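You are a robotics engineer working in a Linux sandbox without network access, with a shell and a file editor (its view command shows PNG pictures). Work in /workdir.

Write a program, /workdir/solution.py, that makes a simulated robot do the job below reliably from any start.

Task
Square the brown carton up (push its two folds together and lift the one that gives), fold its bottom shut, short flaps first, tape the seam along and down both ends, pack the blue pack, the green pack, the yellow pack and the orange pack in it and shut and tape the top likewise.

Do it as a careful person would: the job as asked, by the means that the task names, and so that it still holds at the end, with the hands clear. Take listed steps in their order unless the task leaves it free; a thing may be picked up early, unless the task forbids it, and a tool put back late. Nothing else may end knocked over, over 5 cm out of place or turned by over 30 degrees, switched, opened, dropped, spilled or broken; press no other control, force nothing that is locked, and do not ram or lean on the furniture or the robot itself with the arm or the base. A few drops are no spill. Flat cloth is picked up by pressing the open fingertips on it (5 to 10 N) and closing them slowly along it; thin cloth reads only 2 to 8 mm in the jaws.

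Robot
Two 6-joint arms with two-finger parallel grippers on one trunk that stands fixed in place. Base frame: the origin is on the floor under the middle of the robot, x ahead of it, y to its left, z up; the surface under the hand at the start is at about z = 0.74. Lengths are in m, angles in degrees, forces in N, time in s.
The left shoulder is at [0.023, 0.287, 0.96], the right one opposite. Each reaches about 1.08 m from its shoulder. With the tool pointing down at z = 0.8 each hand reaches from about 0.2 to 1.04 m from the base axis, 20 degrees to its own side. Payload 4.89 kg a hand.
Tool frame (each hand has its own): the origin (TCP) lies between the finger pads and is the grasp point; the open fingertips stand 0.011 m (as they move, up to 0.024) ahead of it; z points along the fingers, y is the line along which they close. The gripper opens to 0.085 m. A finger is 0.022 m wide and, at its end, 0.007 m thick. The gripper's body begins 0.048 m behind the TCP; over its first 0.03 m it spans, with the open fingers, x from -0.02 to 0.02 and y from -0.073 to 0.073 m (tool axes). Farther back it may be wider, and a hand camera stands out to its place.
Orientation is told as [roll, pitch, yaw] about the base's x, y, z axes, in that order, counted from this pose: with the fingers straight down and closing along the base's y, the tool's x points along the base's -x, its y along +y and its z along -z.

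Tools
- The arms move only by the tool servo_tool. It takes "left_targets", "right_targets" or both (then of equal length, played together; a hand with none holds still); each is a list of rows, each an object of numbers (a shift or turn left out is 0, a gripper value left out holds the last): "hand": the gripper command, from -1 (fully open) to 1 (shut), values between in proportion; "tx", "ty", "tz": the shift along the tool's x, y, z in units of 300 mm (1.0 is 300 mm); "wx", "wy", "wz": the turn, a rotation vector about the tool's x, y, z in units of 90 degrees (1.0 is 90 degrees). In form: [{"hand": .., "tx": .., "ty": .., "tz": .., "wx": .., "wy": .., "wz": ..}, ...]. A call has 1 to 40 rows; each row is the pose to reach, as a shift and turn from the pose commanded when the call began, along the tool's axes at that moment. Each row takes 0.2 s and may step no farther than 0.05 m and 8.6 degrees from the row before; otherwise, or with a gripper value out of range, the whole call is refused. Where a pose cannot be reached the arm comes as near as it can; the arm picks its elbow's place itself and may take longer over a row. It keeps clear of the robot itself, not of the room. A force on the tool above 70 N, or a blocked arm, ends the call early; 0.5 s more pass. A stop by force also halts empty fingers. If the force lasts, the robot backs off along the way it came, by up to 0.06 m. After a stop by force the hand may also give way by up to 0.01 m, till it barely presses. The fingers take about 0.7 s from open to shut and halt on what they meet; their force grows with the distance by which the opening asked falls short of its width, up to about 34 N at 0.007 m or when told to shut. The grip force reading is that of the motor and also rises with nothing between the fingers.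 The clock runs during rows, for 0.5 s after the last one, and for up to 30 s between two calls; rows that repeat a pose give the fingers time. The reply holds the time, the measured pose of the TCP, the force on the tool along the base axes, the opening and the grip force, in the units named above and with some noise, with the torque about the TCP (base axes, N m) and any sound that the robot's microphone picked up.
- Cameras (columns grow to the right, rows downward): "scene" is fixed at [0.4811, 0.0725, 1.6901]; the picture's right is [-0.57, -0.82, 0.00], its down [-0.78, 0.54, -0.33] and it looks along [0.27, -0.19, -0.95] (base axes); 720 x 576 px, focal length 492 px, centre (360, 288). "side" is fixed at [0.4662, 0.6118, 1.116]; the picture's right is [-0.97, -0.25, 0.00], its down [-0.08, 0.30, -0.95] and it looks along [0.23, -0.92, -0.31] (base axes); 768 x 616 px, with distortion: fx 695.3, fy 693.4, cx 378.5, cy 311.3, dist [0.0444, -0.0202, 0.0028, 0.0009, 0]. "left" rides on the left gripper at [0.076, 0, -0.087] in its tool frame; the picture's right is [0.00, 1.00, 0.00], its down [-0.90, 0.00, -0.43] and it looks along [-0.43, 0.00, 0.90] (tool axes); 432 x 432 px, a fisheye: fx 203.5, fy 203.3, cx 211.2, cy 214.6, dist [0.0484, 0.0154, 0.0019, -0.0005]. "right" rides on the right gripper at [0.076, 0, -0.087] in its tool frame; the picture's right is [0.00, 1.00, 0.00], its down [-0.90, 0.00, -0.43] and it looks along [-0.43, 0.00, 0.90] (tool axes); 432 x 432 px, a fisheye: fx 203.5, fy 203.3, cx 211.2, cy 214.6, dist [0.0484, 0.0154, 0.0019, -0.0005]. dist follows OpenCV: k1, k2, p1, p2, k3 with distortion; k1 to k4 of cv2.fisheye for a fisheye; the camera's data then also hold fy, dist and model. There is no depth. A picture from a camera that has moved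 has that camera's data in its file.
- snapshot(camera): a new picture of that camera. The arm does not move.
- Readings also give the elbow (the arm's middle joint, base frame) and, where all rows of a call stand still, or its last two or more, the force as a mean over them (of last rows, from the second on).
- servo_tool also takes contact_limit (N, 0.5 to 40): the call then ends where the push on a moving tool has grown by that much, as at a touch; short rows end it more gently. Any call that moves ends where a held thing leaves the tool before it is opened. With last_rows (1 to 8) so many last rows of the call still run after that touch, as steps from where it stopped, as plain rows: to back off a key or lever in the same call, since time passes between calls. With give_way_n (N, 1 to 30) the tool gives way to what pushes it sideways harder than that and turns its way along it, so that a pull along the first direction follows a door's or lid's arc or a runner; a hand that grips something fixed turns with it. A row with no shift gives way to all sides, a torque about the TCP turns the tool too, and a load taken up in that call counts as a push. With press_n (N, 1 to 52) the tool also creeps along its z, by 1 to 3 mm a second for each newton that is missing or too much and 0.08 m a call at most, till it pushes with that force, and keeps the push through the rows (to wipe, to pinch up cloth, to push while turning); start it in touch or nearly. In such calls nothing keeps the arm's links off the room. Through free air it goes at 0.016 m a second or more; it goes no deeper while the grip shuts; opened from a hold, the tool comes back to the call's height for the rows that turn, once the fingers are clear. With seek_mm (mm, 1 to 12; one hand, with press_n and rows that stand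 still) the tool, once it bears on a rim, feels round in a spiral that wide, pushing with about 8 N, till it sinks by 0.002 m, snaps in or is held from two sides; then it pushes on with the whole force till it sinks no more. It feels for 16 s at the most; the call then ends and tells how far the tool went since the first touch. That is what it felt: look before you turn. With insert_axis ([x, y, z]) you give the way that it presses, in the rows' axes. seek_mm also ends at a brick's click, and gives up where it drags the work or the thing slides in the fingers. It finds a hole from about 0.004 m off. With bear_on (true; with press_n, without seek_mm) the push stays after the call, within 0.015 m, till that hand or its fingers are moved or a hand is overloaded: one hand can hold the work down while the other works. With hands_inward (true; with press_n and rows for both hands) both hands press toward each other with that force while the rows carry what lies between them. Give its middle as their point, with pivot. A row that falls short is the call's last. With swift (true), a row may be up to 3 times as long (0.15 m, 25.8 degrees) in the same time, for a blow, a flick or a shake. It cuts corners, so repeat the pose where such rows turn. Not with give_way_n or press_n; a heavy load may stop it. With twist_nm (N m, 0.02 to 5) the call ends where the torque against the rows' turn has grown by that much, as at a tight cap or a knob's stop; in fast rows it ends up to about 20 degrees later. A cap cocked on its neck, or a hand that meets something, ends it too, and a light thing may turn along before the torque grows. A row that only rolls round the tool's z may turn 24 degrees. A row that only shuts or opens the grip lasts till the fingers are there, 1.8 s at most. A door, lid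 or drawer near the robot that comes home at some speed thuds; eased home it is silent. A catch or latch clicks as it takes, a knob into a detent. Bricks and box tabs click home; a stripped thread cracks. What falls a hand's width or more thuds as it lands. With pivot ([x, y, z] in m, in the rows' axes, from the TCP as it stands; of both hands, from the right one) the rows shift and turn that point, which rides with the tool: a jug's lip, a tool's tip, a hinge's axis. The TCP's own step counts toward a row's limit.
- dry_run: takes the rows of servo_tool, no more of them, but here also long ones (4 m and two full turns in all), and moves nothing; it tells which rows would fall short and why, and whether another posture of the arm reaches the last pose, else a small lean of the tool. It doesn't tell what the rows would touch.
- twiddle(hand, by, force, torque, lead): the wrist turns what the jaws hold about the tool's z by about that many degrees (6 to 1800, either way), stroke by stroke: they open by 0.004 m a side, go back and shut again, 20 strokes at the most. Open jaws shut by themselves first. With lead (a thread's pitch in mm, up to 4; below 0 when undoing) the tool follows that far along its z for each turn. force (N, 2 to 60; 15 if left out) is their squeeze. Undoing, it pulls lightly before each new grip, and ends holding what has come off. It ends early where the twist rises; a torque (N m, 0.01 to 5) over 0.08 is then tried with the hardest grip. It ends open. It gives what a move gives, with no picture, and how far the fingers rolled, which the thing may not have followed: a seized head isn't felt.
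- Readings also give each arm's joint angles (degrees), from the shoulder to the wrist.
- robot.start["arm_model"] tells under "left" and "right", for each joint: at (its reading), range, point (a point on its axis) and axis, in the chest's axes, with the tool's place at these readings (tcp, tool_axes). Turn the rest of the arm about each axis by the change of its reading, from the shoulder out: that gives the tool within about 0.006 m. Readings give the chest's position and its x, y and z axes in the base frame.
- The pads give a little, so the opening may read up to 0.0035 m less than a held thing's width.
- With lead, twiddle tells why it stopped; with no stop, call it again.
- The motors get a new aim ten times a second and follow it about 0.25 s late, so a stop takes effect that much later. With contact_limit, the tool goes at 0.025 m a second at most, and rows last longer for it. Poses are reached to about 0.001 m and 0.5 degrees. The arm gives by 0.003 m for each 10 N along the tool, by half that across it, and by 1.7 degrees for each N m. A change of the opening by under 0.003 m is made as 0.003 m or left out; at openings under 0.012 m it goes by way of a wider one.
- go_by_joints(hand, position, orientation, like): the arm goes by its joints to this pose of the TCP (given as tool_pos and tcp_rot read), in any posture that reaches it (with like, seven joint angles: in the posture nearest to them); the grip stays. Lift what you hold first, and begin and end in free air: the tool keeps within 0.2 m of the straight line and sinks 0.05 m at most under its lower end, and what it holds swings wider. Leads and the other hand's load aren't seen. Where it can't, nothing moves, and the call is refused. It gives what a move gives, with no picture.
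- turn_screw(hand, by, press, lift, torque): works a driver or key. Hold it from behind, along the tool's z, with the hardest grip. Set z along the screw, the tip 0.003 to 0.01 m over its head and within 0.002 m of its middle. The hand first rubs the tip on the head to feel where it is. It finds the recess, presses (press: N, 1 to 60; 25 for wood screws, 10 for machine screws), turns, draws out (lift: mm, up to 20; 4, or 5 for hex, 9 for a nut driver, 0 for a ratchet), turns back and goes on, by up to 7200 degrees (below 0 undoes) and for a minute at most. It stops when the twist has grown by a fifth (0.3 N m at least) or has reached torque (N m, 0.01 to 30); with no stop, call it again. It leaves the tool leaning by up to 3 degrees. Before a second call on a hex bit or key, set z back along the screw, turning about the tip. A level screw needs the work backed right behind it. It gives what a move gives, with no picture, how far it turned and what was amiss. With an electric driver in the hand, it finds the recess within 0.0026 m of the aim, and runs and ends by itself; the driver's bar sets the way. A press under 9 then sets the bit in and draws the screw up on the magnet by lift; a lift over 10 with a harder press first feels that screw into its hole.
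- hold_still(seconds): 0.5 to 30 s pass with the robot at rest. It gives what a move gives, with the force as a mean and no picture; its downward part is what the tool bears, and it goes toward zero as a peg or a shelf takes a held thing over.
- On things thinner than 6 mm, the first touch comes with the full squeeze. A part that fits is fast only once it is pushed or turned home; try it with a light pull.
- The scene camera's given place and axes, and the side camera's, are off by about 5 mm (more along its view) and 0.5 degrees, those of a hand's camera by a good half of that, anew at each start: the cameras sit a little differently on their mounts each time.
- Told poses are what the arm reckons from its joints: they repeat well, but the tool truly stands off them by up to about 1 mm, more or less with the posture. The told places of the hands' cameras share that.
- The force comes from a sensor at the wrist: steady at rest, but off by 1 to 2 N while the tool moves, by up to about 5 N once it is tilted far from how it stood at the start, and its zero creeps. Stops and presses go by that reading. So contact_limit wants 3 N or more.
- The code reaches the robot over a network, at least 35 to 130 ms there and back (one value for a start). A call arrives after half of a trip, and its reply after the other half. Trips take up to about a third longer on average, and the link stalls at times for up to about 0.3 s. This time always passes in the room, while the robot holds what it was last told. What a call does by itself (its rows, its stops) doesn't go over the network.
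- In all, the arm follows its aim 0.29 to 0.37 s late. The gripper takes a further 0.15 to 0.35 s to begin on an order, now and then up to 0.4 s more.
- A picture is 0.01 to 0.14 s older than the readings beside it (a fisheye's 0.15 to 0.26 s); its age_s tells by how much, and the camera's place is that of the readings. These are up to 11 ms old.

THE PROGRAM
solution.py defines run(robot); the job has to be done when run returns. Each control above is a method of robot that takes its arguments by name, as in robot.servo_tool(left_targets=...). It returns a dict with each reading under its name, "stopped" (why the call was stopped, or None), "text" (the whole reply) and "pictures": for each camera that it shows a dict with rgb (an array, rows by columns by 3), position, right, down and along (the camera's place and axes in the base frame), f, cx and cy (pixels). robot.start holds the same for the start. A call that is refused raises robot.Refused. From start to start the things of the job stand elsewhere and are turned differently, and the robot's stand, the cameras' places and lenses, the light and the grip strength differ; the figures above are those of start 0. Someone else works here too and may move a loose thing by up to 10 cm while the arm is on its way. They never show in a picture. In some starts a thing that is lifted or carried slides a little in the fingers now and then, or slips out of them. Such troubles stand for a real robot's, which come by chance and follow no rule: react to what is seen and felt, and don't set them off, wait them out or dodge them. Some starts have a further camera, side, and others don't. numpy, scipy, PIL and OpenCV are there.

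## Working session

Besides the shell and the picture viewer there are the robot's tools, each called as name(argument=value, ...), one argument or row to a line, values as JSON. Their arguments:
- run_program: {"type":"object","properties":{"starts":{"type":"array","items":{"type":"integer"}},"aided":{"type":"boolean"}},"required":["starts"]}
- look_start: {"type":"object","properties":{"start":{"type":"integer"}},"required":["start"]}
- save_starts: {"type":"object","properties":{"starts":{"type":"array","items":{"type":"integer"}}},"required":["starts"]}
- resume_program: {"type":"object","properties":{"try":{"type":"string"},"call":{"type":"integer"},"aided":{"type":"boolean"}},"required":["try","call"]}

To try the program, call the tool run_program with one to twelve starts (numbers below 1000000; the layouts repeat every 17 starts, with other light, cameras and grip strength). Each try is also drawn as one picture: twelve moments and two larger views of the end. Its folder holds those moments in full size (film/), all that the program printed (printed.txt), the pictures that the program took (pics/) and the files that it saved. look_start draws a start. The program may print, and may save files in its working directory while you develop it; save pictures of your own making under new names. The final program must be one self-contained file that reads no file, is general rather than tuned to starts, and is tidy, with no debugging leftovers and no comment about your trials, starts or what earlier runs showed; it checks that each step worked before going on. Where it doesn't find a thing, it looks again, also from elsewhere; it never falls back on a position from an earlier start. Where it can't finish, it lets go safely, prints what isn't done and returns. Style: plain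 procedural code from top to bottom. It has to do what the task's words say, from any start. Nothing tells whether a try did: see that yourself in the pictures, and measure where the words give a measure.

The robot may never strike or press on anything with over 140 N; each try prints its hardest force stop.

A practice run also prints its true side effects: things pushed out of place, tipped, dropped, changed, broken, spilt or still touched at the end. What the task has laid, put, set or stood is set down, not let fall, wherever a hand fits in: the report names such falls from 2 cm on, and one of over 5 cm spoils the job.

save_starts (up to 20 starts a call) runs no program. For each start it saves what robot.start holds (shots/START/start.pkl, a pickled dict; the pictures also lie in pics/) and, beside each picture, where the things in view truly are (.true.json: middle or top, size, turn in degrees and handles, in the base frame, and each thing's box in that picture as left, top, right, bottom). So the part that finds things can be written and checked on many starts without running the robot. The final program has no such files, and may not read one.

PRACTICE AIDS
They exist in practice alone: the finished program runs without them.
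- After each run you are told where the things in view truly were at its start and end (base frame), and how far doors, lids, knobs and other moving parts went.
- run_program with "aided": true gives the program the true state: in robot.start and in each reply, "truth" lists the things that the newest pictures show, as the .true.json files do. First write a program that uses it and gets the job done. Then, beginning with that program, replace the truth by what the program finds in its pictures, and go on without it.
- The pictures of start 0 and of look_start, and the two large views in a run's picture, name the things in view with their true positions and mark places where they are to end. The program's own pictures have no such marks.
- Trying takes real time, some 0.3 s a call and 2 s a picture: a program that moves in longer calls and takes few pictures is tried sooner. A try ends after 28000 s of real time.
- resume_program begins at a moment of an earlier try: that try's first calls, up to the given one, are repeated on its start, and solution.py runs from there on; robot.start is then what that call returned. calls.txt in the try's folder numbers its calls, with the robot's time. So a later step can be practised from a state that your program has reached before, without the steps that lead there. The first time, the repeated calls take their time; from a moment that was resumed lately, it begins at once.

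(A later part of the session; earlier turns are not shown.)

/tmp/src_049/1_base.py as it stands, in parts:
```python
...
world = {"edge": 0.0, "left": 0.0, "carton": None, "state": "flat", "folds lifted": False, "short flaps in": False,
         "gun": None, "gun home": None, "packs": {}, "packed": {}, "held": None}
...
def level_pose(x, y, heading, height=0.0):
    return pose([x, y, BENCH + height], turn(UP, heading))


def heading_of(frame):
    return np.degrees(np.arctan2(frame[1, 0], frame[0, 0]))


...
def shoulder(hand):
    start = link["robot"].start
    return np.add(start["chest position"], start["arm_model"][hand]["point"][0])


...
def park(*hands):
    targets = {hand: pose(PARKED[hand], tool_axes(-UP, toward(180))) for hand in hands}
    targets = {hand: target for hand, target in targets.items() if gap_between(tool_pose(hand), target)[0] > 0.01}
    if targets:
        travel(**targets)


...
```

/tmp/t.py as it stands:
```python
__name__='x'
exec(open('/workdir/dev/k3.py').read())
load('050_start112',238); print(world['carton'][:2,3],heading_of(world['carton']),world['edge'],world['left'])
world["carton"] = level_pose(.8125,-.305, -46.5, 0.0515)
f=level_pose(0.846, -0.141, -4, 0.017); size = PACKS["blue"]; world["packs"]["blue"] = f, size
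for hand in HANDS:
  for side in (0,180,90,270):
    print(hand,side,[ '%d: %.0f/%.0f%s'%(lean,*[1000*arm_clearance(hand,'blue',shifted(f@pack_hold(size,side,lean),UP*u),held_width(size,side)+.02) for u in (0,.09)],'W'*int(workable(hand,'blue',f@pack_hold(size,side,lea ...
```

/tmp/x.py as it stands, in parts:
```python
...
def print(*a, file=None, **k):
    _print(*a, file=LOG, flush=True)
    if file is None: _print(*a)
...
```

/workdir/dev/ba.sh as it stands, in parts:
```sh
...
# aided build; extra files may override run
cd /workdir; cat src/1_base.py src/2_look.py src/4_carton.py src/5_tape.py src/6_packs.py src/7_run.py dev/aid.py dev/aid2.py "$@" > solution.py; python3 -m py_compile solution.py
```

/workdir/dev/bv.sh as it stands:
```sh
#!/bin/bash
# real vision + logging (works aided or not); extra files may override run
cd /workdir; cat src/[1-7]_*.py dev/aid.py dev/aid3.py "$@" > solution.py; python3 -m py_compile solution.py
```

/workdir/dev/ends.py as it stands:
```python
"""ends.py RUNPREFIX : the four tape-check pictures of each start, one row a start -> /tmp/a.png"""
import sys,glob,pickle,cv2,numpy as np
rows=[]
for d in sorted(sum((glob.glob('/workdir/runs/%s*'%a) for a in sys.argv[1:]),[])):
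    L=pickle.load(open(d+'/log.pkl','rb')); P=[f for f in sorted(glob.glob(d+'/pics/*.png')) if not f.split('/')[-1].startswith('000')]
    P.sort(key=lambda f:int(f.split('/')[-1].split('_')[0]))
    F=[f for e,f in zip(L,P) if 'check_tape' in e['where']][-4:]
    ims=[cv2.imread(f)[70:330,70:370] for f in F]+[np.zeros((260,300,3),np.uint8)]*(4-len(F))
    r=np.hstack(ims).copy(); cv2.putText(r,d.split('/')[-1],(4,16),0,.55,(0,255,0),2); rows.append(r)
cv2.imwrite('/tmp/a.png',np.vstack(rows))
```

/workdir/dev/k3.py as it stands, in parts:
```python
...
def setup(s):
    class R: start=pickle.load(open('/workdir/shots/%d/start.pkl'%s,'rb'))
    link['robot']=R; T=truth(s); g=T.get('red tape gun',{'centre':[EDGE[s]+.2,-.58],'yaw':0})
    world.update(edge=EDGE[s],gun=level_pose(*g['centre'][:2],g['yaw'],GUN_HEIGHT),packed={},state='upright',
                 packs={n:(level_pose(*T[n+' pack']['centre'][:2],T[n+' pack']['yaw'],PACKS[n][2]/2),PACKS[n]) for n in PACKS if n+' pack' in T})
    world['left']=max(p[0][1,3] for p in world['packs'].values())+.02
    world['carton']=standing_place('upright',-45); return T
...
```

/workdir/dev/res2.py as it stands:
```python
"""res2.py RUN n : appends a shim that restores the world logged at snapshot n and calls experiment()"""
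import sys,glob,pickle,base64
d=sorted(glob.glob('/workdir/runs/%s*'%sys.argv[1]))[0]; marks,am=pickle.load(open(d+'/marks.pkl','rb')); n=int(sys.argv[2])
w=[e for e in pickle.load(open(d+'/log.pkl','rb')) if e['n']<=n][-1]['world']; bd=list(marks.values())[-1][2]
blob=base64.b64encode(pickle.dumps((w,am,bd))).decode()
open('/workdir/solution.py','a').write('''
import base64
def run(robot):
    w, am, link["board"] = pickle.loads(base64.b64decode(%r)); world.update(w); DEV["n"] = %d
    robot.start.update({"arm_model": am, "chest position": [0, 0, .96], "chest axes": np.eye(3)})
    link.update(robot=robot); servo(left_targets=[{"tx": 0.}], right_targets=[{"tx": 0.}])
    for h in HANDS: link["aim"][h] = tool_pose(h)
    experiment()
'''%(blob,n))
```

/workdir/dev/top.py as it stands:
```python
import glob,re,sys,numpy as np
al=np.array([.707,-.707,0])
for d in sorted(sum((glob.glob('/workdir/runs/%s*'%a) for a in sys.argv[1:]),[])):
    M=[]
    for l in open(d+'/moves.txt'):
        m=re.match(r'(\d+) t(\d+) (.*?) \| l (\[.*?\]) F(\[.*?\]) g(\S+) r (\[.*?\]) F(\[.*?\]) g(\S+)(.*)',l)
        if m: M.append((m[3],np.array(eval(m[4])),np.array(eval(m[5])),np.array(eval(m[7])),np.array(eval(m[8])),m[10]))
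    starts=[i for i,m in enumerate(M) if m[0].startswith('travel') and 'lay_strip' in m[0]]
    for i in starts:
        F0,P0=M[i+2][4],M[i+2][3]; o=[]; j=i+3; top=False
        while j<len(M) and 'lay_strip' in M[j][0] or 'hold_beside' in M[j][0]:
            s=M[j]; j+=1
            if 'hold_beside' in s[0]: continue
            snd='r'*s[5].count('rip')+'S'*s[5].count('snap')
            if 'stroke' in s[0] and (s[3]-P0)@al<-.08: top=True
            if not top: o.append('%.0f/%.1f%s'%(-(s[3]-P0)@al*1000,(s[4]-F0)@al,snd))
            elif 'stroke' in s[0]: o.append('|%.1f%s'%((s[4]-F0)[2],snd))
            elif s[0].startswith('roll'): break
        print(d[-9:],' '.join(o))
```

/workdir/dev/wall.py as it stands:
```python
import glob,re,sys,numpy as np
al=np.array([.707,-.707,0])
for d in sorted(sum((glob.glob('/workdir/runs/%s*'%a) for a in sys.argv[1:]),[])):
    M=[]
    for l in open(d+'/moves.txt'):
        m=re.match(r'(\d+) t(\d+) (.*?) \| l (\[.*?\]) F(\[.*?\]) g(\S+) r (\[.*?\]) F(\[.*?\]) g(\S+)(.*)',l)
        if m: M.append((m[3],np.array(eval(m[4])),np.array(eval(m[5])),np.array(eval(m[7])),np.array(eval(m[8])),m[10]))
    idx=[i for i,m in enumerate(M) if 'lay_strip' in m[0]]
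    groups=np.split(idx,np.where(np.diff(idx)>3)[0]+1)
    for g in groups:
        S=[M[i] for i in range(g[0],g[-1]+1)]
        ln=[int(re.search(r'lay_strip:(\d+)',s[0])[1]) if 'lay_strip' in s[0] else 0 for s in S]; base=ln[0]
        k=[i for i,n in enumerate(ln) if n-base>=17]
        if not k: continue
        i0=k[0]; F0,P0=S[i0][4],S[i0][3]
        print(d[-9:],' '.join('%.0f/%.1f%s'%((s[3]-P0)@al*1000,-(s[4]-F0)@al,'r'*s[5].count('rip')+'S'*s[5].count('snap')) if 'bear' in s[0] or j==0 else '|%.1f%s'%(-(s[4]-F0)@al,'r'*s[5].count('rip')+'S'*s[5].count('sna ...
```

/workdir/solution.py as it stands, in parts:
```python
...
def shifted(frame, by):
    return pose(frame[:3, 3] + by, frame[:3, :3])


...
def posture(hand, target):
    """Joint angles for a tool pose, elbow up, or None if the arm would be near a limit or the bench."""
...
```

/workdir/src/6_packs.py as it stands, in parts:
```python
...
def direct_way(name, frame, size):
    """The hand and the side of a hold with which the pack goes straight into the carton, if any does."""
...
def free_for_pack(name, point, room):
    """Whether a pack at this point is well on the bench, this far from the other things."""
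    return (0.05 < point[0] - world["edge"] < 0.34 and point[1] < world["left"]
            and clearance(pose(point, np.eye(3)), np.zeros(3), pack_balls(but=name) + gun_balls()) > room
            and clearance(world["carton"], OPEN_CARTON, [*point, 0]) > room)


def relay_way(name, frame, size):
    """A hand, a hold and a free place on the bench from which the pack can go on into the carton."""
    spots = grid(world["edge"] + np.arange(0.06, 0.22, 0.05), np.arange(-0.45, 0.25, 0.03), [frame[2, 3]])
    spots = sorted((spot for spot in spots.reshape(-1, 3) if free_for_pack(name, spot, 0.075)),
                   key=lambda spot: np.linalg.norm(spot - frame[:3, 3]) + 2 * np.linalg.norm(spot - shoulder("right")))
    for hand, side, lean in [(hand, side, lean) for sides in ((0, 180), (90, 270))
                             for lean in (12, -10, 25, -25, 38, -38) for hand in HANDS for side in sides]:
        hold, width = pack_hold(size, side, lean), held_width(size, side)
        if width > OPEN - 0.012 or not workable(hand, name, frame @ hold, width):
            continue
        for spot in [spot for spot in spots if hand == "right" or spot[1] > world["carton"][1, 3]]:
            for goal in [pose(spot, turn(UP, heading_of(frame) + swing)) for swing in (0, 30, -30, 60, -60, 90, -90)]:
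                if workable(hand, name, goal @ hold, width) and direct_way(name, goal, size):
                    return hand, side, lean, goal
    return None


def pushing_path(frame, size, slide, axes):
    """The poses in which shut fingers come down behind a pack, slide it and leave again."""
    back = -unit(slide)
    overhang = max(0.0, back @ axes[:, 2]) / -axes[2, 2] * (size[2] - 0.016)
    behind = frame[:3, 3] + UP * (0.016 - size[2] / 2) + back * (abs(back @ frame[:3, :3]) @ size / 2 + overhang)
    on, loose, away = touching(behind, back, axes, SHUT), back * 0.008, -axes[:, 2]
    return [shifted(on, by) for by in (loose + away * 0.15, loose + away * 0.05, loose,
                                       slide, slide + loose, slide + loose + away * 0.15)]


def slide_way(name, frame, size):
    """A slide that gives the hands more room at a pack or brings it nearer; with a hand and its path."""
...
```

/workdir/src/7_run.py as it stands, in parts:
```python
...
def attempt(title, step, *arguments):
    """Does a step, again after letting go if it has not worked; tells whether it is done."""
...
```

```bash
cd /workdir; python3 - <<'EOF'
def sub(f,a,b):
    s=open(f).read(); assert s.count(a)==1,(f,a,s.count(a)); open(f,'w').write(s.replace(a,b))
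f='src/6_packs.py'
sub(f,'''    spots = sorted((spot for spot in spots.reshape(-1, 3) if free_for_pack(name, spot, 0.075)),
                   key=lambda spot: np.linalg.norm(spot - frame[:3, 3]) + 2 * np.linalg.norm(spot - shoulder("right")))
''','''    spots = sorted((spot for spot in spots.reshape(-1, 3) if free_for_pack(name, spot, 0.05)),
                   key=lambda spot: np.linalg.norm(spot - frame[:3, 3]) + 2 * np.linalg.norm(spot - shoulder("right"))
                   - free_for_pack(name, spot, 0.075))
''')
EOF
cat >> /tmp/t.py <<'EOF'
w=relay_way('blue',f,size); print(w[:3],w[3][:2,3],heading_of(w[3]),direct_way('blue',w[3],size))
EOF
python3 /tmp/t.py | tail -1;  time python3 dev/k3.py 16 > /tmp/k3.txt; head -17 /tmp/k3.txt | grep ">"; tail -n +18 /tmp/k3.txt | grep -v "^7 .*o:NONE(0.30,0.00,h-66) slide l [^N]*$"
```

```text
('right', 90, 12) [ 0.758 -0.12 ] -4.0 ('right', 180, 12, None)
1 [ 0.753 -0.185] b:R g:R y:l0/12>(0.06,0.21)R o:R
4 [ 0.755 -0.145] b:R g:l0/12>(0.06,0.20)R y:l180/12>(0.06,0.20)R o:l0/12>(0.06,0.20)R
7 [ 0.815 -0.18 ] b:R g:l0/-10>(0.06,0.21)R y:l180/12>(0.06,0.21)R o:NONE(0.30,0.00,h-66) slide l [-0.09 -0.04] z[ 0.6 -0.3]L[6s]
9 [ 0.71 -0.18] b:R g:L y:R o:l0/12>(0.06,0.15)R
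15 [ 0.711 -0.245] b:R g:R y:R o:l0/12>(0.06,0.21)R
16 [ 0.723 -0.16 ] b:R g:L y:l180/25>(0.06,0.22)R o:R
10 [ 0.815 -0.31 ] b:R g:NONE(0.30,-0.12,h-153) NOSLIDE FAIL[23s] y:R o:R
10 [ 0.815 -0.31 ] b:NONE(0.06,-0.14,h-22) slide l [0.01 0.04] z[ 0.4 -0.2]R g:R y:R o:R
14 [ 0.71 -0.1 ] b:L g:NONE(0.14,0.06,h-174) slide l [-0.01  0.1 ] z[-0.4 -0.2]L y:L o:L
7 [ 0.815 -0.18 ] b:R g:l0/-10>(0.06,0.21)R y:l180/12>(0.06,0.21)R o:NONE(0.36,0.04,h-57) NOSLIDE FAIL[12s]
10 [ 0.815 -0.31 ] b:R g:NONE(0.28,-0.16,h-134) slide r [ 0.03 -0.03] z[0.2 0. ] NOSLIDE FAIL[27s] y:R o:R
10 [ 0.815 -0.31 ] b:R g:NONE(0.32,-0.09,h-164) NOSLIDE FAIL[15s] y:R o:R
12 [ 0.71  -0.275] b:NONE(0.07,-0.14,h146) slide l [0.04 0.06] z[ 0.4 -0.2]R g:R y:R o:R
6 [ 0.717 -0.14 ] b:NONE(0.25,-0.10,h151) NOSLIDE FAIL[10s] g:L y:L o:R
11 [ 0.71 -0.24] b:R g:R y:R o:NONE(0.22,-0.11,h-176) slide l [0.1  0.01] z[ 0.  -0.7]R[7s]
5 [ 0.71 -0.11] b:NONE(0.38,0.19,h-143) slide l [-0.06 -0.04] z[0.4 0. ]L[2s] g:L y:L o:L
10 [ 0.815 -0.31 ] b:R g:NONE(0.31,-0.08,h-142) NOSLIDE FAIL[16s] y:R o:R
11 [ 0.71 -0.24] b:NONE(0.10,-0.08,h-171) slide l [-0.04 -0.01] z[ 0.2 -0.4]R[5s] g:R y:R o:R
Counter({'direct': 901, 'relay': 160, 'none': 27, 'long': 12, 'noslide': 6})
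real	5m37.639s
user	5m36.156s
sys	0m0.484s
```

```bash
cd /workdir; cat > dev/x2.py <<'EOF'


def experiment():
    park("left", "right")
    world["carton"] = level_pose(.8125, -.303, -46.5, 0.0515)
    print(attempt("pack the blue pack", pack_one, "blue"))
    attempt("take the hands clear", let_go)
EOF
bash dev/bv.sh dev/x2.py; python3 dev/res2.py 050_start112 238
```

```text
(no output)
```

resume_program(
  try="049_start112",
  call=263,
  aided=true,
)

```text
start 112: the program ran to its end; ended at 687 s after 44 calls; force stops 0; side effects: none; picture: runs/057_start112/film.png
truly, at the start (base frame, m): brown carton middle [0.827, -0.314, 0.742], turned -66.0 degrees; blue pack middle [0.8, -0.103, 0.757], turned -9.0 degrees; brown carton inside top [0.788, -0.331, 0.818], turned -66.0 degrees; green pack middle [0.933, -0.106, 0.755], turned -156.0 degrees; yellow pack middle [0.885, 0.009, 0.753], turned 160.0 degrees; orange pack middle [0.776, -0.011, 0.754], turned 52.0 degrees; brown carton left bottom flap middle [0.739, -0.32, 0.748], turned to 0.0 degrees (shut 90.0, open 0.0); brown carton front bottom flap middle [0.748, -0.349, 0.742], turned to 0.0 degrees (shut 90.0, open 0.0); brown carton back bottom flap middle [0.808, -0.486, 0.751], turned to 0.0 degrees (shut 90.0, open 0.0); brown carton left wall middle [0.814, -0.286, 0.748], turned to 2.0 degrees (shut 90.0, open 0.0); brown carton right bottom flap middle [0.824, -0.512, 0.744], turned to -0.0 degrees (shut 90.0, open 0.0); brown carton back wall middle [0.887, -0.451, 0.751], turned to 178.0 degrees (shut 90.0, open 0.0)
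truly, at the end (base frame, m): brown carton middle [0.867, -0.253, 0.79], turned -46.0 degrees; blue pack middle [0.777, -0.266, 0.764], turned 133.0 degrees; brown carton inside top [0.812, -0.307, 0.748], turned -46.0 degrees; green pack middle [0.933, -0.106, 0.755], turned -156.0 degrees; yellow pack middle [0.885, 0.009, 0.753], turned 160.0 degrees; orange pack middle [0.776, -0.011, 0.754], turned 52.0 degrees; brown carton back top flap middle [0.759, -0.362, 0.876], turned to 1.1 degrees (shut 90.0, open 0.0)
truly, parts that move: brown carton left bottom flap turns from 90 (shut) to 0 (open) degrees: 0 at the start, 0 to 89.8 on the way, 89.7 at the end; brown carton front bottom flap turns from 90 (shut) to 0 (open) degrees: 0 at the start, 0 to 90.1 on the way, 90.1 at the end; brown carton back bottom flap turns from 90 (shut) to 0 (open) degrees: 0 at the start, 0 to 90 on the way, 90 at the end; brown carton left wall turns from 90 (shut) to 0 (open) degrees: 2 at the start, 2 to 88.8 on the way, 88.8 at the end; brown carton right bottom flap turns from 90 (shut) to 0 (open) degrees: -0 at the start, -0 to 89.8 on the way, 89.7 at the end; brown carton back wall turns from 90 (shut) to 0 (open) degrees: 178 at the start, 91.2 to 178 on the way, 91.2 at the end; brown carton left top flap turns from 90 (shut) to 0 (open) degrees: -0 at the start, -0 to -0 on the way, -0 at the end; brown carton front top flap turns from 90 (shut) to 0 (open) degrees: 0.9 at the start, 0.9 to 0.9 on the way, 0.9 at the end
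True
```

```bash
cd /workdir; grep -v ">> .* \(green\|yellow\|orange\)" runs/057_start112/moves.txt | cut -c1-200 | sed 's/l \[0.[34][^r]*r/r/' | head -70; bash dev/bv.sh
```

```text
239 t570  | l [0.7888, -0.0998, 1.0322] F[0.6, 0.7, 0.3] g0.0000 r [0.4009, -0.5004, 1.1002] F[-0.1, 0.5, 0.0] g0.0604 
240 t575 travel:328 park:348 experiment:1630 | r [0.4009, -0.5003, 1.1002] F[-0.3, 0.3, 0.7] g0.0604 
== 240 pack the blue pack
241 t581 travel:328 look_at:449 search:458 | l [0.7884, -0.1008, 1.0287] F[0.6, 0.9, 0.3] g0.0000 r [0.4007, -0.5005, 1.1002] F[-0.5, -0.2, 0.1] g0.0604 
   >> 242 blue 0.91 [ 0.8445 -0.1416  0.757 ]  -5.5 -2.6 h-0.4 ([0.85, -0.139, 0.757], 0)
   >> 243 blue 0.91 [ 0.8448 -0.1399  0.757 ]  -5.2 -0.9 h0.1 ([0.85, -0.139, 0.757], 0)
244 t589 travel:328 park:348 see_pack:780 | r [0.4008, -0.5003, 1.1002] F[-0.6, 0.2, 0.6] g0.0604 
245 t591 grip:305 take_pack:1416 pack_one:1464 | r [0.4008, -0.5004, 1.1002] F[-0.1, 0.1, 0.4] g0.0851 
246 t596 travel:328 come_down:335 take_pack:1417 | r [0.8453, -0.1409, 1.0013] F[0.5, 0.3, 0.1] g0.0851 
247 t598 come_down:336 take_pack:1417 pack_one:1464 | r [0.8454, -0.1404, 0.8597] F[0.0, 0.4, 0.7] g0.0851 
   >> 248 blue 0.81 [ 0.8516 -0.1376  0.757 ]  1.6 1.4 h0.1 ([0.85, -0.139, 0.757], 0)
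249 t600 take_pack:1430 pack_one:1464 attempt:1504 | r [0.852, -0.138, 0.8094] F[0.1, 0.7, 0.1] g0.0851 
250 t602 take_pack:1431 pack_one:1464 attempt:1504 | r [0.8521, -0.138, 0.7695] F[0.0, 0.5, 0.7] g0.0851 
251 t604 grip:305 take_pack:1433 pack_one:1464 | r [0.8521, -0.1378, 0.7699] F[1.0, 1.0, 0.4] g0.0719 
252 t606 take_pack:1438 pack_one:1464 attempt:1504 | r [0.8522, -0.1382, 0.8492] F[0.2, 0.3, -4.0] g0.0719 
253 t608 rise:340 take_pack:1439 pack_one:1464 | r [0.852, -0.1389, 0.9914] F[0.0, 0.3, -2.9] g0.0719 
254 t610 travel:328 set_down:1446 pack_one:1468 | r [0.7579, -0.1199, 0.9894] F[0.7, 0.5, -3.4] g0.0719 
255 t613 set_down:1448 pack_one:1468 attempt:1504 | r [0.7587, -0.12, 0.7978] F[0.4, 0.7, -2.8] g0.0719 
256 t616 set_down:1449 pack_one:1468 attempt:1504 | r [0.7585, -0.1198, 0.7698] F[0.2, 0.8, -1.5] g0.0719 stopped in row 10 (right hand): the force 
257 t617 grip:305 set_down:1451 pack_one:1468 | r [0.7585, -0.1198, 0.7699] F[0.1, 0.5, 0.2] g0.0845 
258 t619 set_down:1452 pack_one:1468 attempt:1504 | r [0.7582, -0.1198, 0.8581] F[-0.2, 0.6, -0.2] g0.0845 
259 t621 rise:340 set_down:1453 pack_one:1468 | r [0.7576, -0.1189, 0.9907] F[-0.3, 0.7, 0.3] g0.0845 
260 t626 travel:328 park:348 set_down:1454 | r [0.4013, -0.5019, 1.0978] F[0.4, 0.2, 0.3] g0.0845 
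261 t631 travel:328 look_at:449 search:458 | l [0.7525, -0.1153, 1.033] F[1.0, 0.5, 0.3] g0.0000 r [0.4014, -0.5019, 1.0979] F[0.0, 0.4, 0.7] g0.0845 
   >> 262 blue 0.92 [ 0.7535 -0.1247  0.757 ]  -4.5 -3.8 h-0.4 ([0.758, -0.121, 0.757], 0)
263 t638 travel:328 park:348 see_pack:780 | r [0.4014, -0.5017, 1.0979] F[0.1, 0.1, 0.5] g0.0845 
264 t639 grip:305 take_pack:1416 pack_one:1464 | r [0.4015, -0.5017, 1.0979] F[-0.2, 0.2, 0.2] g0.0766 
265 t643 travel:328 come_down:335 take_pack:1417 | r [0.7524, -0.1238, 1.0001] F[0.3, 0.1, 0.0] g0.0766 
266 t645 come_down:336 take_pack:1417 pack_one:1464 | r [0.7527, -0.1241, 0.8579] F[0.4, 0.4, 0.3] g0.0766 
   >> 267 blue 0.85 [ 0.7568 -0.1174  0.757 ]  -1.2 3.6 h-0.4 ([0.758, -0.121, 0.757], 0)
268 t647 take_pack:1430 pack_one:1464 attempt:1504 | r [0.7563, -0.1169, 0.8082] F[0.5, 0.7, -0.3] g0.0766 
269 t649 take_pack:1431 pack_one:1464 attempt:1504 | r [0.7564, -0.1168, 0.7683] F[0.4, 0.3, -0.1] g0.0766 
270 t652 grip:305 take_pack:1433 pack_one:1464 | r [0.7566, -0.1171, 0.7688] F[0.2, -0.4, 3.0] g0.0561 
271 t654 take_pack:1438 pack_one:1464 attempt:1504 | r [0.756, -0.1171, 0.848] F[0.2, 0.3, -4.3] g0.0561 
272 t655 rise:340 take_pack:1439 pack_one:1464 | r [0.7565, -0.1168, 0.9903] F[0.3, 0.0, -4.3] g0.0561 
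273 t661 travel:328 set_down:1446 pack_one:1466 | r [0.7789, -0.2686, 0.989] F[-0.8, -0.2, -3.1] g0.0561 
274 t663 set_down:1448 pack_one:1466 attempt:1504 | r [0.7788, -0.2678, 0.8047] F[-0.1, 0.4, -2.5] g0.0561 
275 t666 set_down:1449 pack_one:1466 attempt:1504 | r [0.7789, -0.2674, 0.7761] F[-0.8, 0.0, -1.5] g0.0561 stopped in row 10 (right hand): the force
276 t667 grip:305 set_down:1451 pack_one:1466 | r [0.7789, -0.2674, 0.7762] F[-1.1, 0.2, 1.2] g0.0683 
277 t670 set_down:1452 pack_one:1466 attempt:1504 | r [0.7789, -0.268, 0.965] F[-1.1, 0.1, 0.8] g0.0683 
278 t671 rise:340 set_down:1453 pack_one:1466 | r [0.7792, -0.2682, 0.9905] F[-0.2, 0.1, 0.3] g0.0683 
279 t678 travel:328 park:348 set_down:1454 | r [0.3991, -0.4989, 1.0993] F[0.3, -0.1, 0.2] g0.0683 
280 t682 travel:328 look_at:449 search:458 | r [0.818, -0.258, 1.0363] F[-0.5, 0.2, 0.0] g0.0683 
   >> 281 blue 0.91 [ 0.7764 -0.2631  0.764 ]  -0.6 2.9 h1.4 ([0.777, -0.266, 0.764], 0)
282 t687 travel:328 park:348 see_pack:780 | r [0.4007, -0.5023, 1.0979] F[0.9, 0.3, 0.3] g0.0683 
True
== 282 take the hands clear
```

run_program(
  starts=[112,115,109,24],
  aided=true,
)

```text
start 112: the program ran to its end; ended at 998 s after 471 calls; force stops 0; side effects: none; picture: runs/058_start112/film.png
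truly, at the start (base frame, m): brown carton middle [0.827, -0.314, 0.742], turned -66.0 degrees; blue pack middle [0.8, -0.103, 0.757], turned -9.0 degrees; brown carton inside top [0.788, -0.331, 0.818], turned -66.0 degrees; green pack middle [0.933, -0.106, 0.755], turned -156.0 degrees; yellow pack middle [0.885, 0.009, 0.753], turned 160.0 degrees; orange pack middle [0.776, -0.011, 0.754], turned 52.0 degrees; brown carton left bottom flap middle [0.739, -0.32, 0.748], turned to 0.0 degrees (shut 90.0, open 0.0); brown carton front bottom flap middle [0.748, -0.349, 0.742], turned to 0.0 degrees (shut 90.0, open 0.0); brown carton back bottom flap middle [0.808, -0.486, 0.751], turned to 0.0 degrees (shut 90.0, open 0.0); brown carton left wall middle [0.814, -0.286, 0.748], turned to 2.0 degrees (shut 90.0, open 0.0); brown carton right bottom flap middle [0.824, -0.512, 0.744], turned to -0.0 degrees (shut 90.0, open 0.0); brown carton back wall middle [0.887, -0.451, 0.751], turned to 178.0 degrees (shut 90.0, open 0.0)
truly, at the end (base frame, m): brown carton middle [0.866, -0.253, 0.79], turned -46.0 degrees; blue pack middle [0.781, -0.272, 0.764], turned 133.0 degrees; brown carton inside top [0.811, -0.306, 0.748], turned -46.0 degrees; green pack middle [0.849, -0.345, 0.762], turned 134.0 degrees; yellow pack middle [0.845, -0.342, 0.79], turned 133.0 degrees; orange pack middle [0.78, -0.272, 0.795], turned -47.0 degrees
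truly, parts that move: brown carton left bottom flap turns from 90 (shut) to 0 (open) degrees: 0 at the start, 0 to 94.7 on the way, 89.7 at the end; brown carton front bottom flap turns from 90 (shut) to 0 (open) degrees: 0 at the start, 0 to 90.3 on the way, 90 at the end; brown carton back bottom flap turns from 90 (shut) to 0 (open) degrees: 0 at the start, 0 to 90.4 on the way, 90 at the end; brown carton left wall turns from 90 (shut) to 0 (open) degrees: 2 at the start, 2 to 135 on the way, 87.5 at the end; brown carton right bottom flap turns from 90 (shut) to 0 (open) degrees: -0 at the start, -0 to 97.6 on the way, 89.7 at the end; brown carton back wall turns from 90 (shut) to 0 (open) degrees: 178 at the start, 45 to 178 on the way, 92.5 at the end; brown carton left top flap turns from 90 (shut) to 0 (open) degrees: 0 at the start, 0 to 90 on the way, 90 at the end; brown carton front top flap turns from 90 (shut) to 0 (open) degrees: 0 at the start, 0 to 90.3 on the way, 90.3 at the end
The carton is packed, shut and taped.

start 115: the program ran to its end; ended at 952 s after 451 calls; force stops 0; side effects: none; picture: runs/058_start115/film.png
truly, at the start (base frame, m): brown carton middle [0.726, -0.105, 0.742], turned -90.0 degrees; blue pack middle [0.626, 0.149, 0.757], turned -49.0 degrees; brown carton inside top [0.684, -0.105, 0.818], turned -90.0 degrees; green pack middle [0.889, 0.072, 0.755], turned -158.0 degrees; yellow pack middle [0.805, 0.134, 0.753], turned 123.0 degrees; orange pack middle [0.726, 0.104, 0.754], turned 85.0 degrees; brown carton back bottom flap middle [0.64, -0.255, 0.751], turned to 0.0 degrees (shut 90.0, open 0.0); brown carton right bottom flap middle [0.644, -0.285, 0.744], turned to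 -0.0 degrees (shut 90.0, open 0.0); brown carton back wall middle [0.726, -0.255, 0.751], turned to 178.0 degrees (shut 90.0, open 0.0); brown carton front bottom flap middle [0.64, -0.105, 0.742], turned to 0.0 degrees (shut 90.0, open 0.0); brown carton left bottom flap middle [0.644, -0.075, 0.748], turned to 0.0 degrees (shut 90.0, open 0.0); brown carton left wall middle [0.726, -0.075, 0.748], turned to 2.0 degrees (shut 90.0, open 0.0); brown carton back top flap middle [0.812, -0.255, 0.751], turned to 0.0 degrees (shut 90.0, open 0.0); brown carton front top flap middle [0.812, -0.105, 0.742], turned to 0.0 degrees (shut 90.0, open 0.0); brown carton left top flap middle [0.808, -0.075, 0.748], turned to 0.0 degrees (shut 90.0, open 0.0); red tape gun middle [0.76, -0.486, 0.769], turned 10.0 degrees
truly, at the end (base frame, m): brown carton middle [0.764, -0.069, 0.79], turned -45.0 degrees; blue pack middle [0.676, -0.089, 0.764], turned 134.0 degrees; brown carton inside top [0.709, -0.123, 0.748], turned -45.0 degrees; green pack middle [0.749, -0.161, 0.762], turned 135.0 degrees; yellow pack middle [0.748, -0.16, 0.79], turned 134.0 degrees; orange pack middle [0.676, -0.088, 0.795], turned -46.0 degrees
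truly, parts that move: brown carton back bottom flap turns from 90 (shut) to 0 (open) degrees: 0 at the start, 0 to 90.5 on the way, 90 at the end; brown carton right bottom flap turns from 90 (shut) to 0 (open) degrees: -0 at the start, -0 to 95.1 on the way, 89.7 at the end; brown carton back wall turns from 90 (shut) to 0 (open) degrees: 178 at the start, 45 to 178 on the way, 91.9 at the end; brown carton front bottom flap turns from 90 (shut) to 0 (open) degrees: 0 at the start, 0 to 90.3 on the way, 90 at the end; brown carton left bottom flap turns from 90 (shut) to 0 (open) degrees: 0 at the start, 0 to 93.8 on the way, 89.7 at the end; brown carton left wall turns from 90 (shut) to 0 (open) degrees: 2 at the start, 2 to 135.1 on the way, 88.1 at the end; brown carton back top flap turns from 90 (shut) to 0 (open) degrees: 0 at the start, -1.2 to 90.3 on the way, 90 at the end; brown carton front top flap turns from 90 (shut) to 0 (open) degrees: 0 at the start, -0.2 to 90.4 on the way, 90.2 at the end
The carton is packed, shut and taped.

start 109: the program ran to its end; ended at 1152 s after 515 calls; force stops 0; side effects: none; picture: runs/058_start109/film.png
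truly, at the start (base frame, m): blue pack middle [0.805, 0.122, 0.757], turned 61.0 degrees; brown carton inside top [0.836, -0.193, 0.818], turned -74.0 degrees; green pack middle [0.864, 0.014, 0.755], turned 45.0 degrees; yellow pack middle [0.916, 0.112, 0.753], turned -76.0 degrees; orange pack middle [1.002, 0.0, 0.754], turned -66.0 degrees; brown carton front bottom flap middle [0.793, -0.205, 0.742], turned to 0.0 degrees (shut 90.0, open 0.0); brown carton left bottom flap middle [0.789, -0.175, 0.748], turned to 0.0 degrees (shut 90.0, open 0.0); brown carton back bottom flap middle [0.834, -0.349, 0.751], turned to 0.0 degrees (shut 90.0, open 0.0); brown carton right bottom flap middle [0.846, -0.377, 0.744], turned to -0.0 degrees (shut 90.0, open 0.0)
truly, at the end (base frame, m): brown carton middle [0.872, -0.13, 0.79], turned -46.0 degrees; blue pack middle [0.786, -0.153, 0.764], turned 135.0 degrees; brown carton inside top [0.817, -0.183, 0.748], turned -46.0 degrees; green pack middle [0.856, -0.222, 0.762], turned 135.0 degrees; yellow pack middle [0.854, -0.223, 0.79], turned -45.0 degrees; orange pack middle [0.785, -0.153, 0.795], turned -46.0 degrees
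truly, parts that move: brown carton front bottom flap turns from 90 (shut) to 0 (open) degrees: 0 at the start, -0.8 to 90.3 on the way, 90 at the end; brown carton left bottom flap turns from 90 (shut) to 0 (open) degrees: 0 at the start, 0 to 94.1 on the way, 89.7 at the end; brown carton back bottom flap turns from 90 (shut) to 0 (open) degrees: 0 at the start, -0.5 to 90.4 on the way, 90 at the end; brown carton right bottom flap turns from 90 (shut) to 0 (open) degrees: -0 at the start, -0 to 95.9 on the way, 89.7 at the end; brown carton back wall turns from 90 (shut) to 0 (open) degrees: 178 at the start, 45 to 178 on the way, 92.5 at the end; brown carton right wall turns from 90 (shut) to 0 (open) degrees: 2 at the start, 2 to 135.1 on the way, 87.5 at the end; brown carton left wall turns from 90 (shut) to 0 (open) degrees: 2 at the start, 2 to 135.1 on the way, 87.5 at the end; brown carton back top flap turns from 90 (shut) to 0 (open) degrees: 0 at the start, -1.5 to 90.3 on the way, 90.1 at the end
The carton is packed, shut and taped.

start 24: the program ran to its end; ended at 1227 s after 539 calls; force stops 0; side effects: none; picture: runs/058_start24/film.png
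truly, at the start (base frame, m): blue pack middle [0.805, 0.122, 0.757], turned 61.0 degrees; brown carton inside top [0.836, -0.193, 0.818], turned -74.0 degrees; green pack middle [0.864, 0.014, 0.755], turned 45.0 degrees; yellow pack middle [0.916, 0.112, 0.753], turned -76.0 degrees; orange pack middle [1.002, 0.0, 0.754], turned -66.0 degrees; brown carton left bottom flap middle [0.789, -0.175, 0.748], turned to 0.0 degrees (shut 90.0, open 0.0); brown carton front bottom flap middle [0.793, -0.205, 0.742], turned to 0.0 degrees (shut 90.0, open 0.0); brown carton back bottom flap middle [0.834, -0.349, 0.751], turned to 0.0 degrees (shut 90.0, open 0.0)
truly, at the end (base frame, m): brown carton middle [0.868, -0.119, 0.79], turned -47.0 degrees; blue pack middle [0.777, -0.139, 0.764], turned 134.0 degrees; brown carton inside top [0.812, -0.172, 0.748], turned -47.0 degrees; green pack middle [0.85, -0.213, 0.762], turned 134.0 degrees; yellow pack middle [0.85, -0.213, 0.79], turned -45.0 degrees; orange pack middle [0.778, -0.137, 0.795], turned 134.0 degrees
truly, parts that move: brown carton left bottom flap turns from 90 (shut) to 0 (open) degrees: 0 at the start, 0 to 93.5 on the way, 89.7 at the end; brown carton front bottom flap turns from 90 (shut) to 0 (open) degrees: 0 at the start, -0.5 to 90.3 on the way, 90 at the end; brown carton back bottom flap turns from 90 (shut) to 0 (open) degrees: 0 at the start, 0 to 90.4 on the way, 90 at the end; brown carton right bottom flap turns from 90 (shut) to 0 (open) degrees: -0 at the start, -0 to 95.2 on the way, 89.7 at the end; brown carton back wall turns from 90 (shut) to 0 (open) degrees: 178 at the start, 45 to 178 on the way, 92.5 at the end; brown carton right wall turns from 90 (shut) to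 0 (open) degrees: 2 at the start, 2 to 135.1 on the way, 87.5 at the end; brown carton left wall turns from 90 (shut) to 0 (open) degrees: 2 at the start, 2 to 135.1 on the way, 87.5 at the end; brown carton back top flap turns from 90 (shut) to 0 (open) degrees: 0 at the start, -0.5 to 90.3 on the way, 90.1 at the end
Trying to pack the orange pack: the fingers find no room behind the orange pack.
The carton is packed, shut and taped.
```

```bash
cd /workdir; python3 dev/top.py 058; sed -i 's/n-base>=17/n-base>=18/' dev/wall.py; python3 dev/wall.py 058; for s in 109 24; do echo; awk '/pack the orange/{f=1} /shut and tape its top/{f=0} f' runs/058_start$s/moves.txt | grep "slide_pack\|>> .* orange\|Trying\|>> .* carton" | cut -c1-130; done; python3 dev/ends.py 058
```

```text
_start109 21/1.6 24/3.0 27/4.9r 29/5.4 31/6.4 31/5.9r |3.0rr |7.9r |8.0r |7.7rr |12.1r |7.5rr |8.3rr |7.4r
_start109 21/0.7 24/2.1 28/4.5r 30/6.2 30/4.7r |4.9rr |7.7r |7.7r |8.3r |9.3rr |8.2rr |6.8rr |7.2r
_start112 18/7.0 18/6.2r |6.9rrr |10.0r |7.4r |6.0r |6.3rr |5.8rr |5.9r |5.7rr
_start112 20/4.3r 22/6.0 22/5.3 |5.2rrr |9.5r |8.3r |7.4r |9.8rr |6.2r |5.4r |6.0rr
_start115 21/2.1 24/4.7r 26/5.9 27/5.5r |4.2rr |7.5r |8.2r |5.5r |10.1rr |6.4rr |6.0r |6.0rr
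_start115 21/1.8 24/4.2 27/6.2r 27/5.7r |-0.3r |6.2r |8.2r |7.5r |12.2rr |6.8rr |6.0rr |4.8r
8_start24 20/2.1 23/3.9r 26/6.4 27/5.9 |6.5rrr |8.7r |8.3r |6.2r |8.8r |7.7rr |7.1r |5.8rr
8_start24 21/2.5 24/4.5r 26/5.1 28/5.7 30/7.1 30/6.2r |8.3rr |9.2r |7.1r |5.9rr |8.8r |6.9rr |6.2rr |6.2r
_start109 8/1.1 11/2.7 13/5.4r 14/7.0 |7.6r |6.2 |4.9 |7.3S  L [ 0. -0. 21.] [ 1. -1. 21.]
_start109 8/0.8 11/2.4 13/6.4r 14/7.3 |7.3rr |5.3 |4.9r |6.4rS  L [ 0.  0. 20.] [ 1. -0. 20.]
_start112 7/3.2 8/5.8r 10/6.9 |6.6r |6.1 |4.9 |7.4S  L [-0.  1. 20.] [ 1. -1. 20.]
_start112 6/5.9r 6/6.0 7/7.5 |7.3r |5.6 |4.4 |7.8S  L [-2. -0. 21.] [-0. -2. 21.]
_start115 8/2.1 11/4.5r 12/6.3 13/6.9 |6.2r |5.7r |6.2 |6.7S  L [-3.  1. 21.] [-2.  0. 20.]
_start115 7/-0.1 10/2.8 13/5.2r 14/6.1 15/7.6 |6.9r |5.4r |6.2 |7.9S  L [-3.  2. 21.] [-3.  1. 21.]
8_start24 8/-0.2 11/3.7 13/5.0r 14/5.8 15/5.0 16/5.7 18/6.4 19/6.6 19/7.4 |6.2r |4.0 |4.2S  L [-0.  1. 22.] [ 1. -0. 22.]
8_start24 8/0.3 11/2.9 13/5.4r 14/6.4 15/6.9 |6.3r |3.8 |2.9S  L [-2.  0. 20.] [-1. -0. 20.]

   >> 338 orange 0.91 [0.9979 0.0026 0.754 ]  -4.1 2.6 h0.2 ([1.002, 0.0, 0.754], 0)
340 t801 grip:305 slide_pack:1392 take_pack:1409 | l [0.4027, 0.4535, 1.0977] F[0.4, 0.4, 0.6] g0.0000 r [0.3995, -0.5001, 1.0995]
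341 t806 travel:328 come_down:335 slide_pack:1393 | l [0.9374, 0.0773, 0.9908] F[-0.4, -0.6, 1.1] g0.0000 r [0.3994, -0.5001, 1.09
342 t808 come_down:336 slide_pack:1393 take_pack:1409 | l [0.9372, 0.0775, 0.8866] F[-0.5, -0.7, 0.4] g0.0000 r [0.3994, -0.5001, 
343 t809 slide_pack:1394 take_pack:1409 pack_one:1464 | l [0.9946, 0.0443, 0.8114] F[-1.0, -0.9, -0.1] g0.0000 r [0.3994, -0.5001,
344 t812 slide_pack:1395 take_pack:1409 pack_one:1464 | l [1.0239, 0.0282, 0.7742] F[-0.2, -0.8, -0.1] g0.0000 r [0.3995, -0.5001,
345 t820 slide_pack:1397 take_pack:1409 pack_one:1464 | l [0.8463, 0.0374, 0.8855] F[0.5, -0.9, -0.2] g0.0000 r [0.3995, -0.5001, 
346 t821 rise:340 slide_pack:1399 take_pack:1409 | l [0.8461, 0.0371, 0.9906] F[-0.1, -0.4, -0.8] g0.0000 r [0.3995, -0.5001, 1.09
347 t826 travel:328 park:348 slide_pack:1400 | l [0.3996, 0.4501, 1.0997] F[-0.3, 0.6, 0.2] g0.0000 r [0.3994, -0.5001, 1.0995] F[
   >> 349 carton upright 0.90 [ 0.8195 -0.189 ] -45.9 | moved 0.8 -1.5 h-1.2 | err 1.2 -3.9 h-0.6  {'frontT': 1.0, 'right wall': 8
   >> 352 orange 0.90 [ 0.9372 -0.0534  0.754 ]  -2.8 1.6 h-1.1 ([0.94, -0.055, 0.754], 0)
   >> 357 orange 0.94 [ 0.935  -0.0529  0.754 ]  -5.0 2.1 h-0.6 ([0.94, -0.055, 0.754], 0)
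   >> 371 orange 0.90 [0.7668 0.0303 0.754 ]  -3.2 2.3 h-0.1 ([0.77, 0.028, 0.754], 0)
   >> 376 orange 0.94 [0.7727 0.0317 0.754 ]  2.7 3.7 h-0.1 ([0.77, 0.028, 0.754], 0)
   >> 390 orange 0.90 [ 0.7868 -0.1547  0.795 ]  1.8 -2.7 h0.2 ([0.785, -0.152, 0.795], 0)

   >> 347 orange 0.86 [0.9982 0.0009 0.754 ]  -3.8 0.9 h0.2 ([1.002, 0.0, 0.754], 0)
349 t826 grip:305 slide_pack:1392 take_pack:1409 | l [0.3999, 0.4508, 1.0969] F[-0.3, 0.4, 0.2] g0.0000 r [0.3997, -0.5013, 1.0974
350 t832 travel:328 come_down:335 slide_pack:1393 | l [0.9379, 0.0787, 0.9882] F[0.0, 0.6, 0.5] g0.0000 r [0.3997, -0.5013, 1.0974
351 t834 come_down:336 slide_pack:1393 take_pack:1409 | l [0.9369, 0.078, 0.883] F[0.0, 0.8, 0.9] g0.0000 r [0.3997, -0.5012, 1.09
352 t836 slide_pack:1394 take_pack:1409 pack_one:1464 | l [0.9944, 0.0445, 0.8082] F[0.0, 0.9, 1.1] g0.0000 r [0.3995, -0.5013, 1.
353 t838 slide_pack:1395 take_pack:1409 pack_one:1464 | l [1.009, 0.0365, 0.7901] F[0.5, 0.4, 0.4] g0.0000 r [0.3999, -0.5012, 1.0
Trying to pack the orange pack: the fingers find no room behind the orange pack.
   >> 358 orange 0.81 [0.9971 0.0007 0.754 ]  -3.9 1.7 h0.8 ([1.001, -0.001, 0.754], 0)
360 t870 grip:305 slide_pack:1392 take_pack:1409 | l [0.3989, 0.4485, 1.0991] F[-0.5, 0.3, 0.4] g0.0000 r [0.3998, -0.5011, 1.0974
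361 t875 travel:328 come_down:335 slide_pack:1393 | l [0.9379, 0.0815, 0.9898] F[-0.1, 1.0, 1.0] g0.0000 r [0.3996, -0.5011, 1.097
362 t876 come_down:336 slide_pack:1393 take_pack:1409 | l [0.9377, 0.0813, 0.8855] F[0.1, 0.6, 1.0] g0.0000 r [0.3996, -0.5011, 1.
363 t878 slide_pack:1394 take_pack:1409 pack_one:1464 | l [0.9949, 0.048, 0.8106] F[0.1, 1.1, 1.0] g0.0000 r [0.3997, -0.5011, 1.0
364 t880 slide_pack:1395 take_pack:1409 pack_one:1464 | l [1.0245, 0.0317, 0.7729] F[0.2, 0.6, 1.2] g0.0000 r [0.3997, -0.5011, 1.
365 t887 slide_pack:1397 take_pack:1409 pack_one:1464 | l [0.8757, 0.0498, 0.8843] F[0.2, 0.8, 0.6] g0.0000 r [0.3998, -0.5011, 1.
366 t889 rise:340 slide_pack:1399 take_pack:1409 | l [0.8756, 0.0497, 0.9891] F[0.1, 0.5, 0.5] g0.0000 r [0.3999, -0.5011, 1.0974]
367 t894 travel:328 park:348 slide_pack:1400 | l [0.4002, 0.4505, 1.0985] F[-0.7, 0.3, -0.4] g0.0000 r [0.3998, -0.5012, 1.0974] F
   >> 369 carton upright 0.80 [ 0.813 -0.174] -45.7 | moved 0.7 1.5 h-0.1 | err -0.4 -0.1 h-0.0  {'backT': 1.0, 'right wall': 87.5
   >> 372 orange 0.85 [ 0.9526 -0.04    0.754 ]  -5.4 1.0 h-2.1 ([0.958, -0.041, 0.754], 0)
   >> 377 orange 0.89 [ 0.9541 -0.0384  0.754 ]  -3.9 2.6 h-0.0 ([0.958, -0.041, 0.754], 0)
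   >> 391 orange 0.89 [0.7598 0.0295 0.754 ]  -2.2 0.5 h-0.6 ([0.762, 0.029, 0.754], 0)
   >> 396 orange 0.95 [0.7587 0.0298 0.754 ]  -3.3 0.8 h0.4 ([0.762, 0.029, 0.754], 0)
   >> 410 orange 0.90 [ 0.7751 -0.1381  0.795 ]  -1.9 -1.1 h-0.3 ([0.777, -0.137, 0.795], 0)
```

View /tmp/a.png

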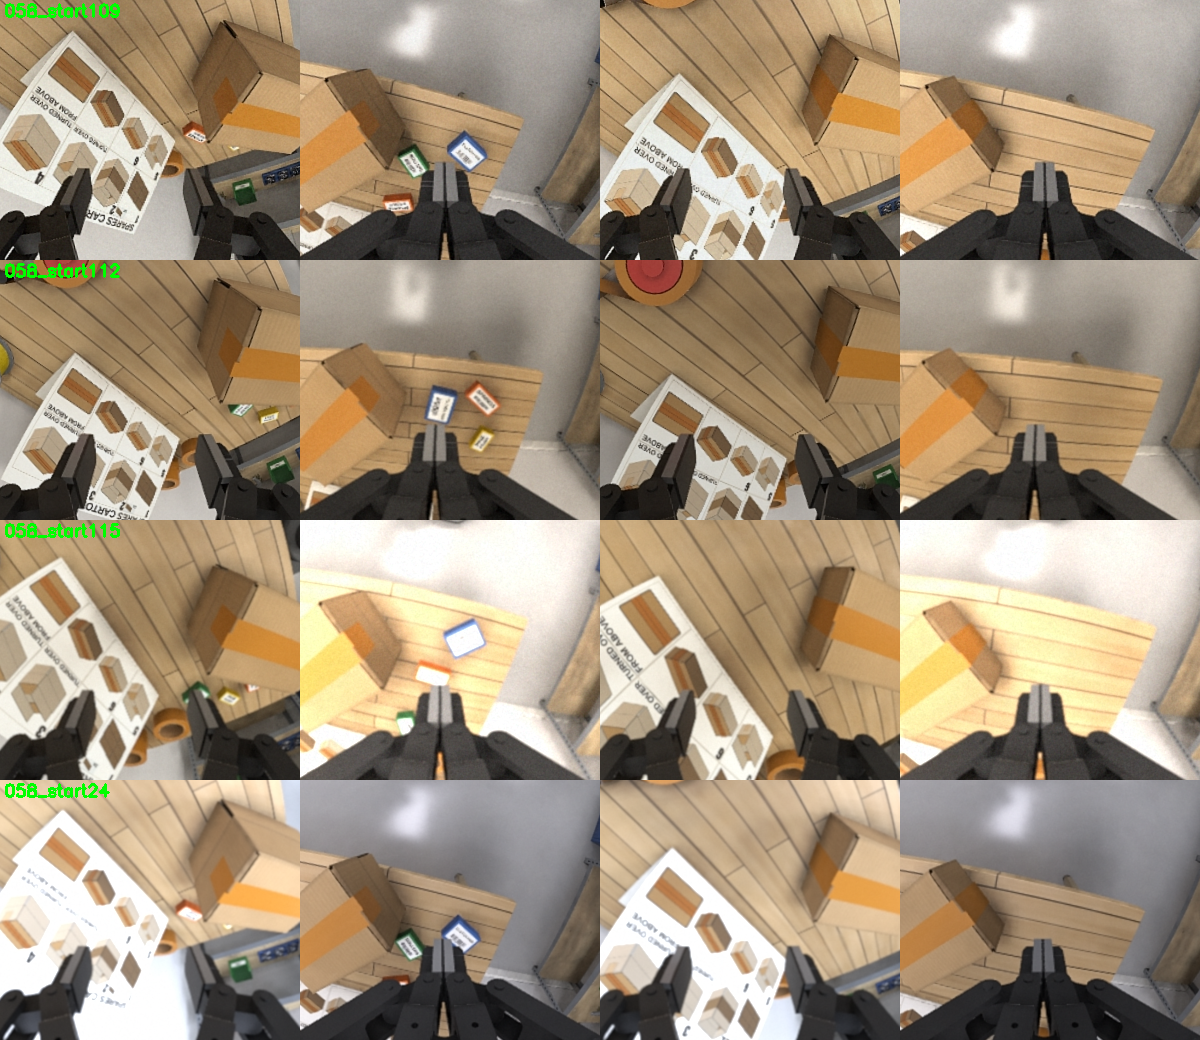

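```bash
cd /workdir; python3 - <<'EOF'
def sub(f,a,b):
    s=open(f).read(); assert s.count(a)==1,(f,a,s.count(a)); open(f,'w').write(s.replace(a,b))
f='src/6_packs.py'
sub(f,"(size[2] - 0.016)\n","(size[2] - 0.008)\n")
EOF
cat > /tmp/t.py <<'EOF'
__name__='x'
exec(open('/workdir/dev/k3.py').read())
rng=np.random.default_rng(1)
for k in range(8):
    setup(7)
    for n in ('blue','green','yellow'): del world['packs'][n]
    f,size=world['packs']['orange']; f=shifted(f,[*rng.normal(0,.005,2),0]); world['carton']=shifted(world['carton'],[*rng.normal(0,.006,2),0]); world['packs']['orange']=f,size
    w=direct_way('orange',f,size) or relay_way('orange',f,size)
    if w: print('way',w[:3]); continue
    try:
        sl,h,p=slide_way('orange',f,size); print(f[:2,3],sl,h,p[0][:3,2],p[2][:3,3],posture(h,p[2])[2])
    except Trouble as t: print(f[:2,3],t)
EOF
python3 /tmp/t.py; bash dev/bf.sh; awk 'length>120' solution.py; python3 -m pyflakes solution.py 2>/dev/null; wc -l solution.py
```

```text
[1.004 0.004] [-0.091 -0.041  0.   ] left [ 0.579 -0.334 -0.743] [1.035 0.032 0.774] 18.713865679143048
[1.007 0.002] [ 0.016 -0.037  0.   ] left [ 0.669  0.    -0.743] [0.968 0.053 0.774] 47.27880958815052
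[1.004 0.001] [-0.091 -0.041  0.   ] left [ 0.579 -0.334 -0.743] [1.035 0.029 0.774] 17.810212012011117
[ 0.998 -0.001] [-0.091 -0.041  0.   ] left [ 0.579 -0.334 -0.743] [1.029 0.027 0.774] 21.345930488832177
[ 1.002 -0.001] [-0.091 -0.041  0.   ] left [ 0.579 -0.334 -0.743] [1.033 0.026 0.774] 18.21174335615239
[ 1.002 -0.001] [-0.064 -0.028  0.   ] left [ 0.579 -0.334 -0.743] [1.033 0.026 0.774] 18.366785529530713
[ 0.988 -0.009] [-0.064 -0.028  0.   ] left [ 0.579 -0.334 -0.743] [1.02  0.018 0.774] 25.506891492495228
[1.003 0.001] [-0.091 -0.041  0.   ] left [ 0.579 -0.334 -0.743] [1.034 0.029 0.774] 18.309169804889358
1540 solution.py
```

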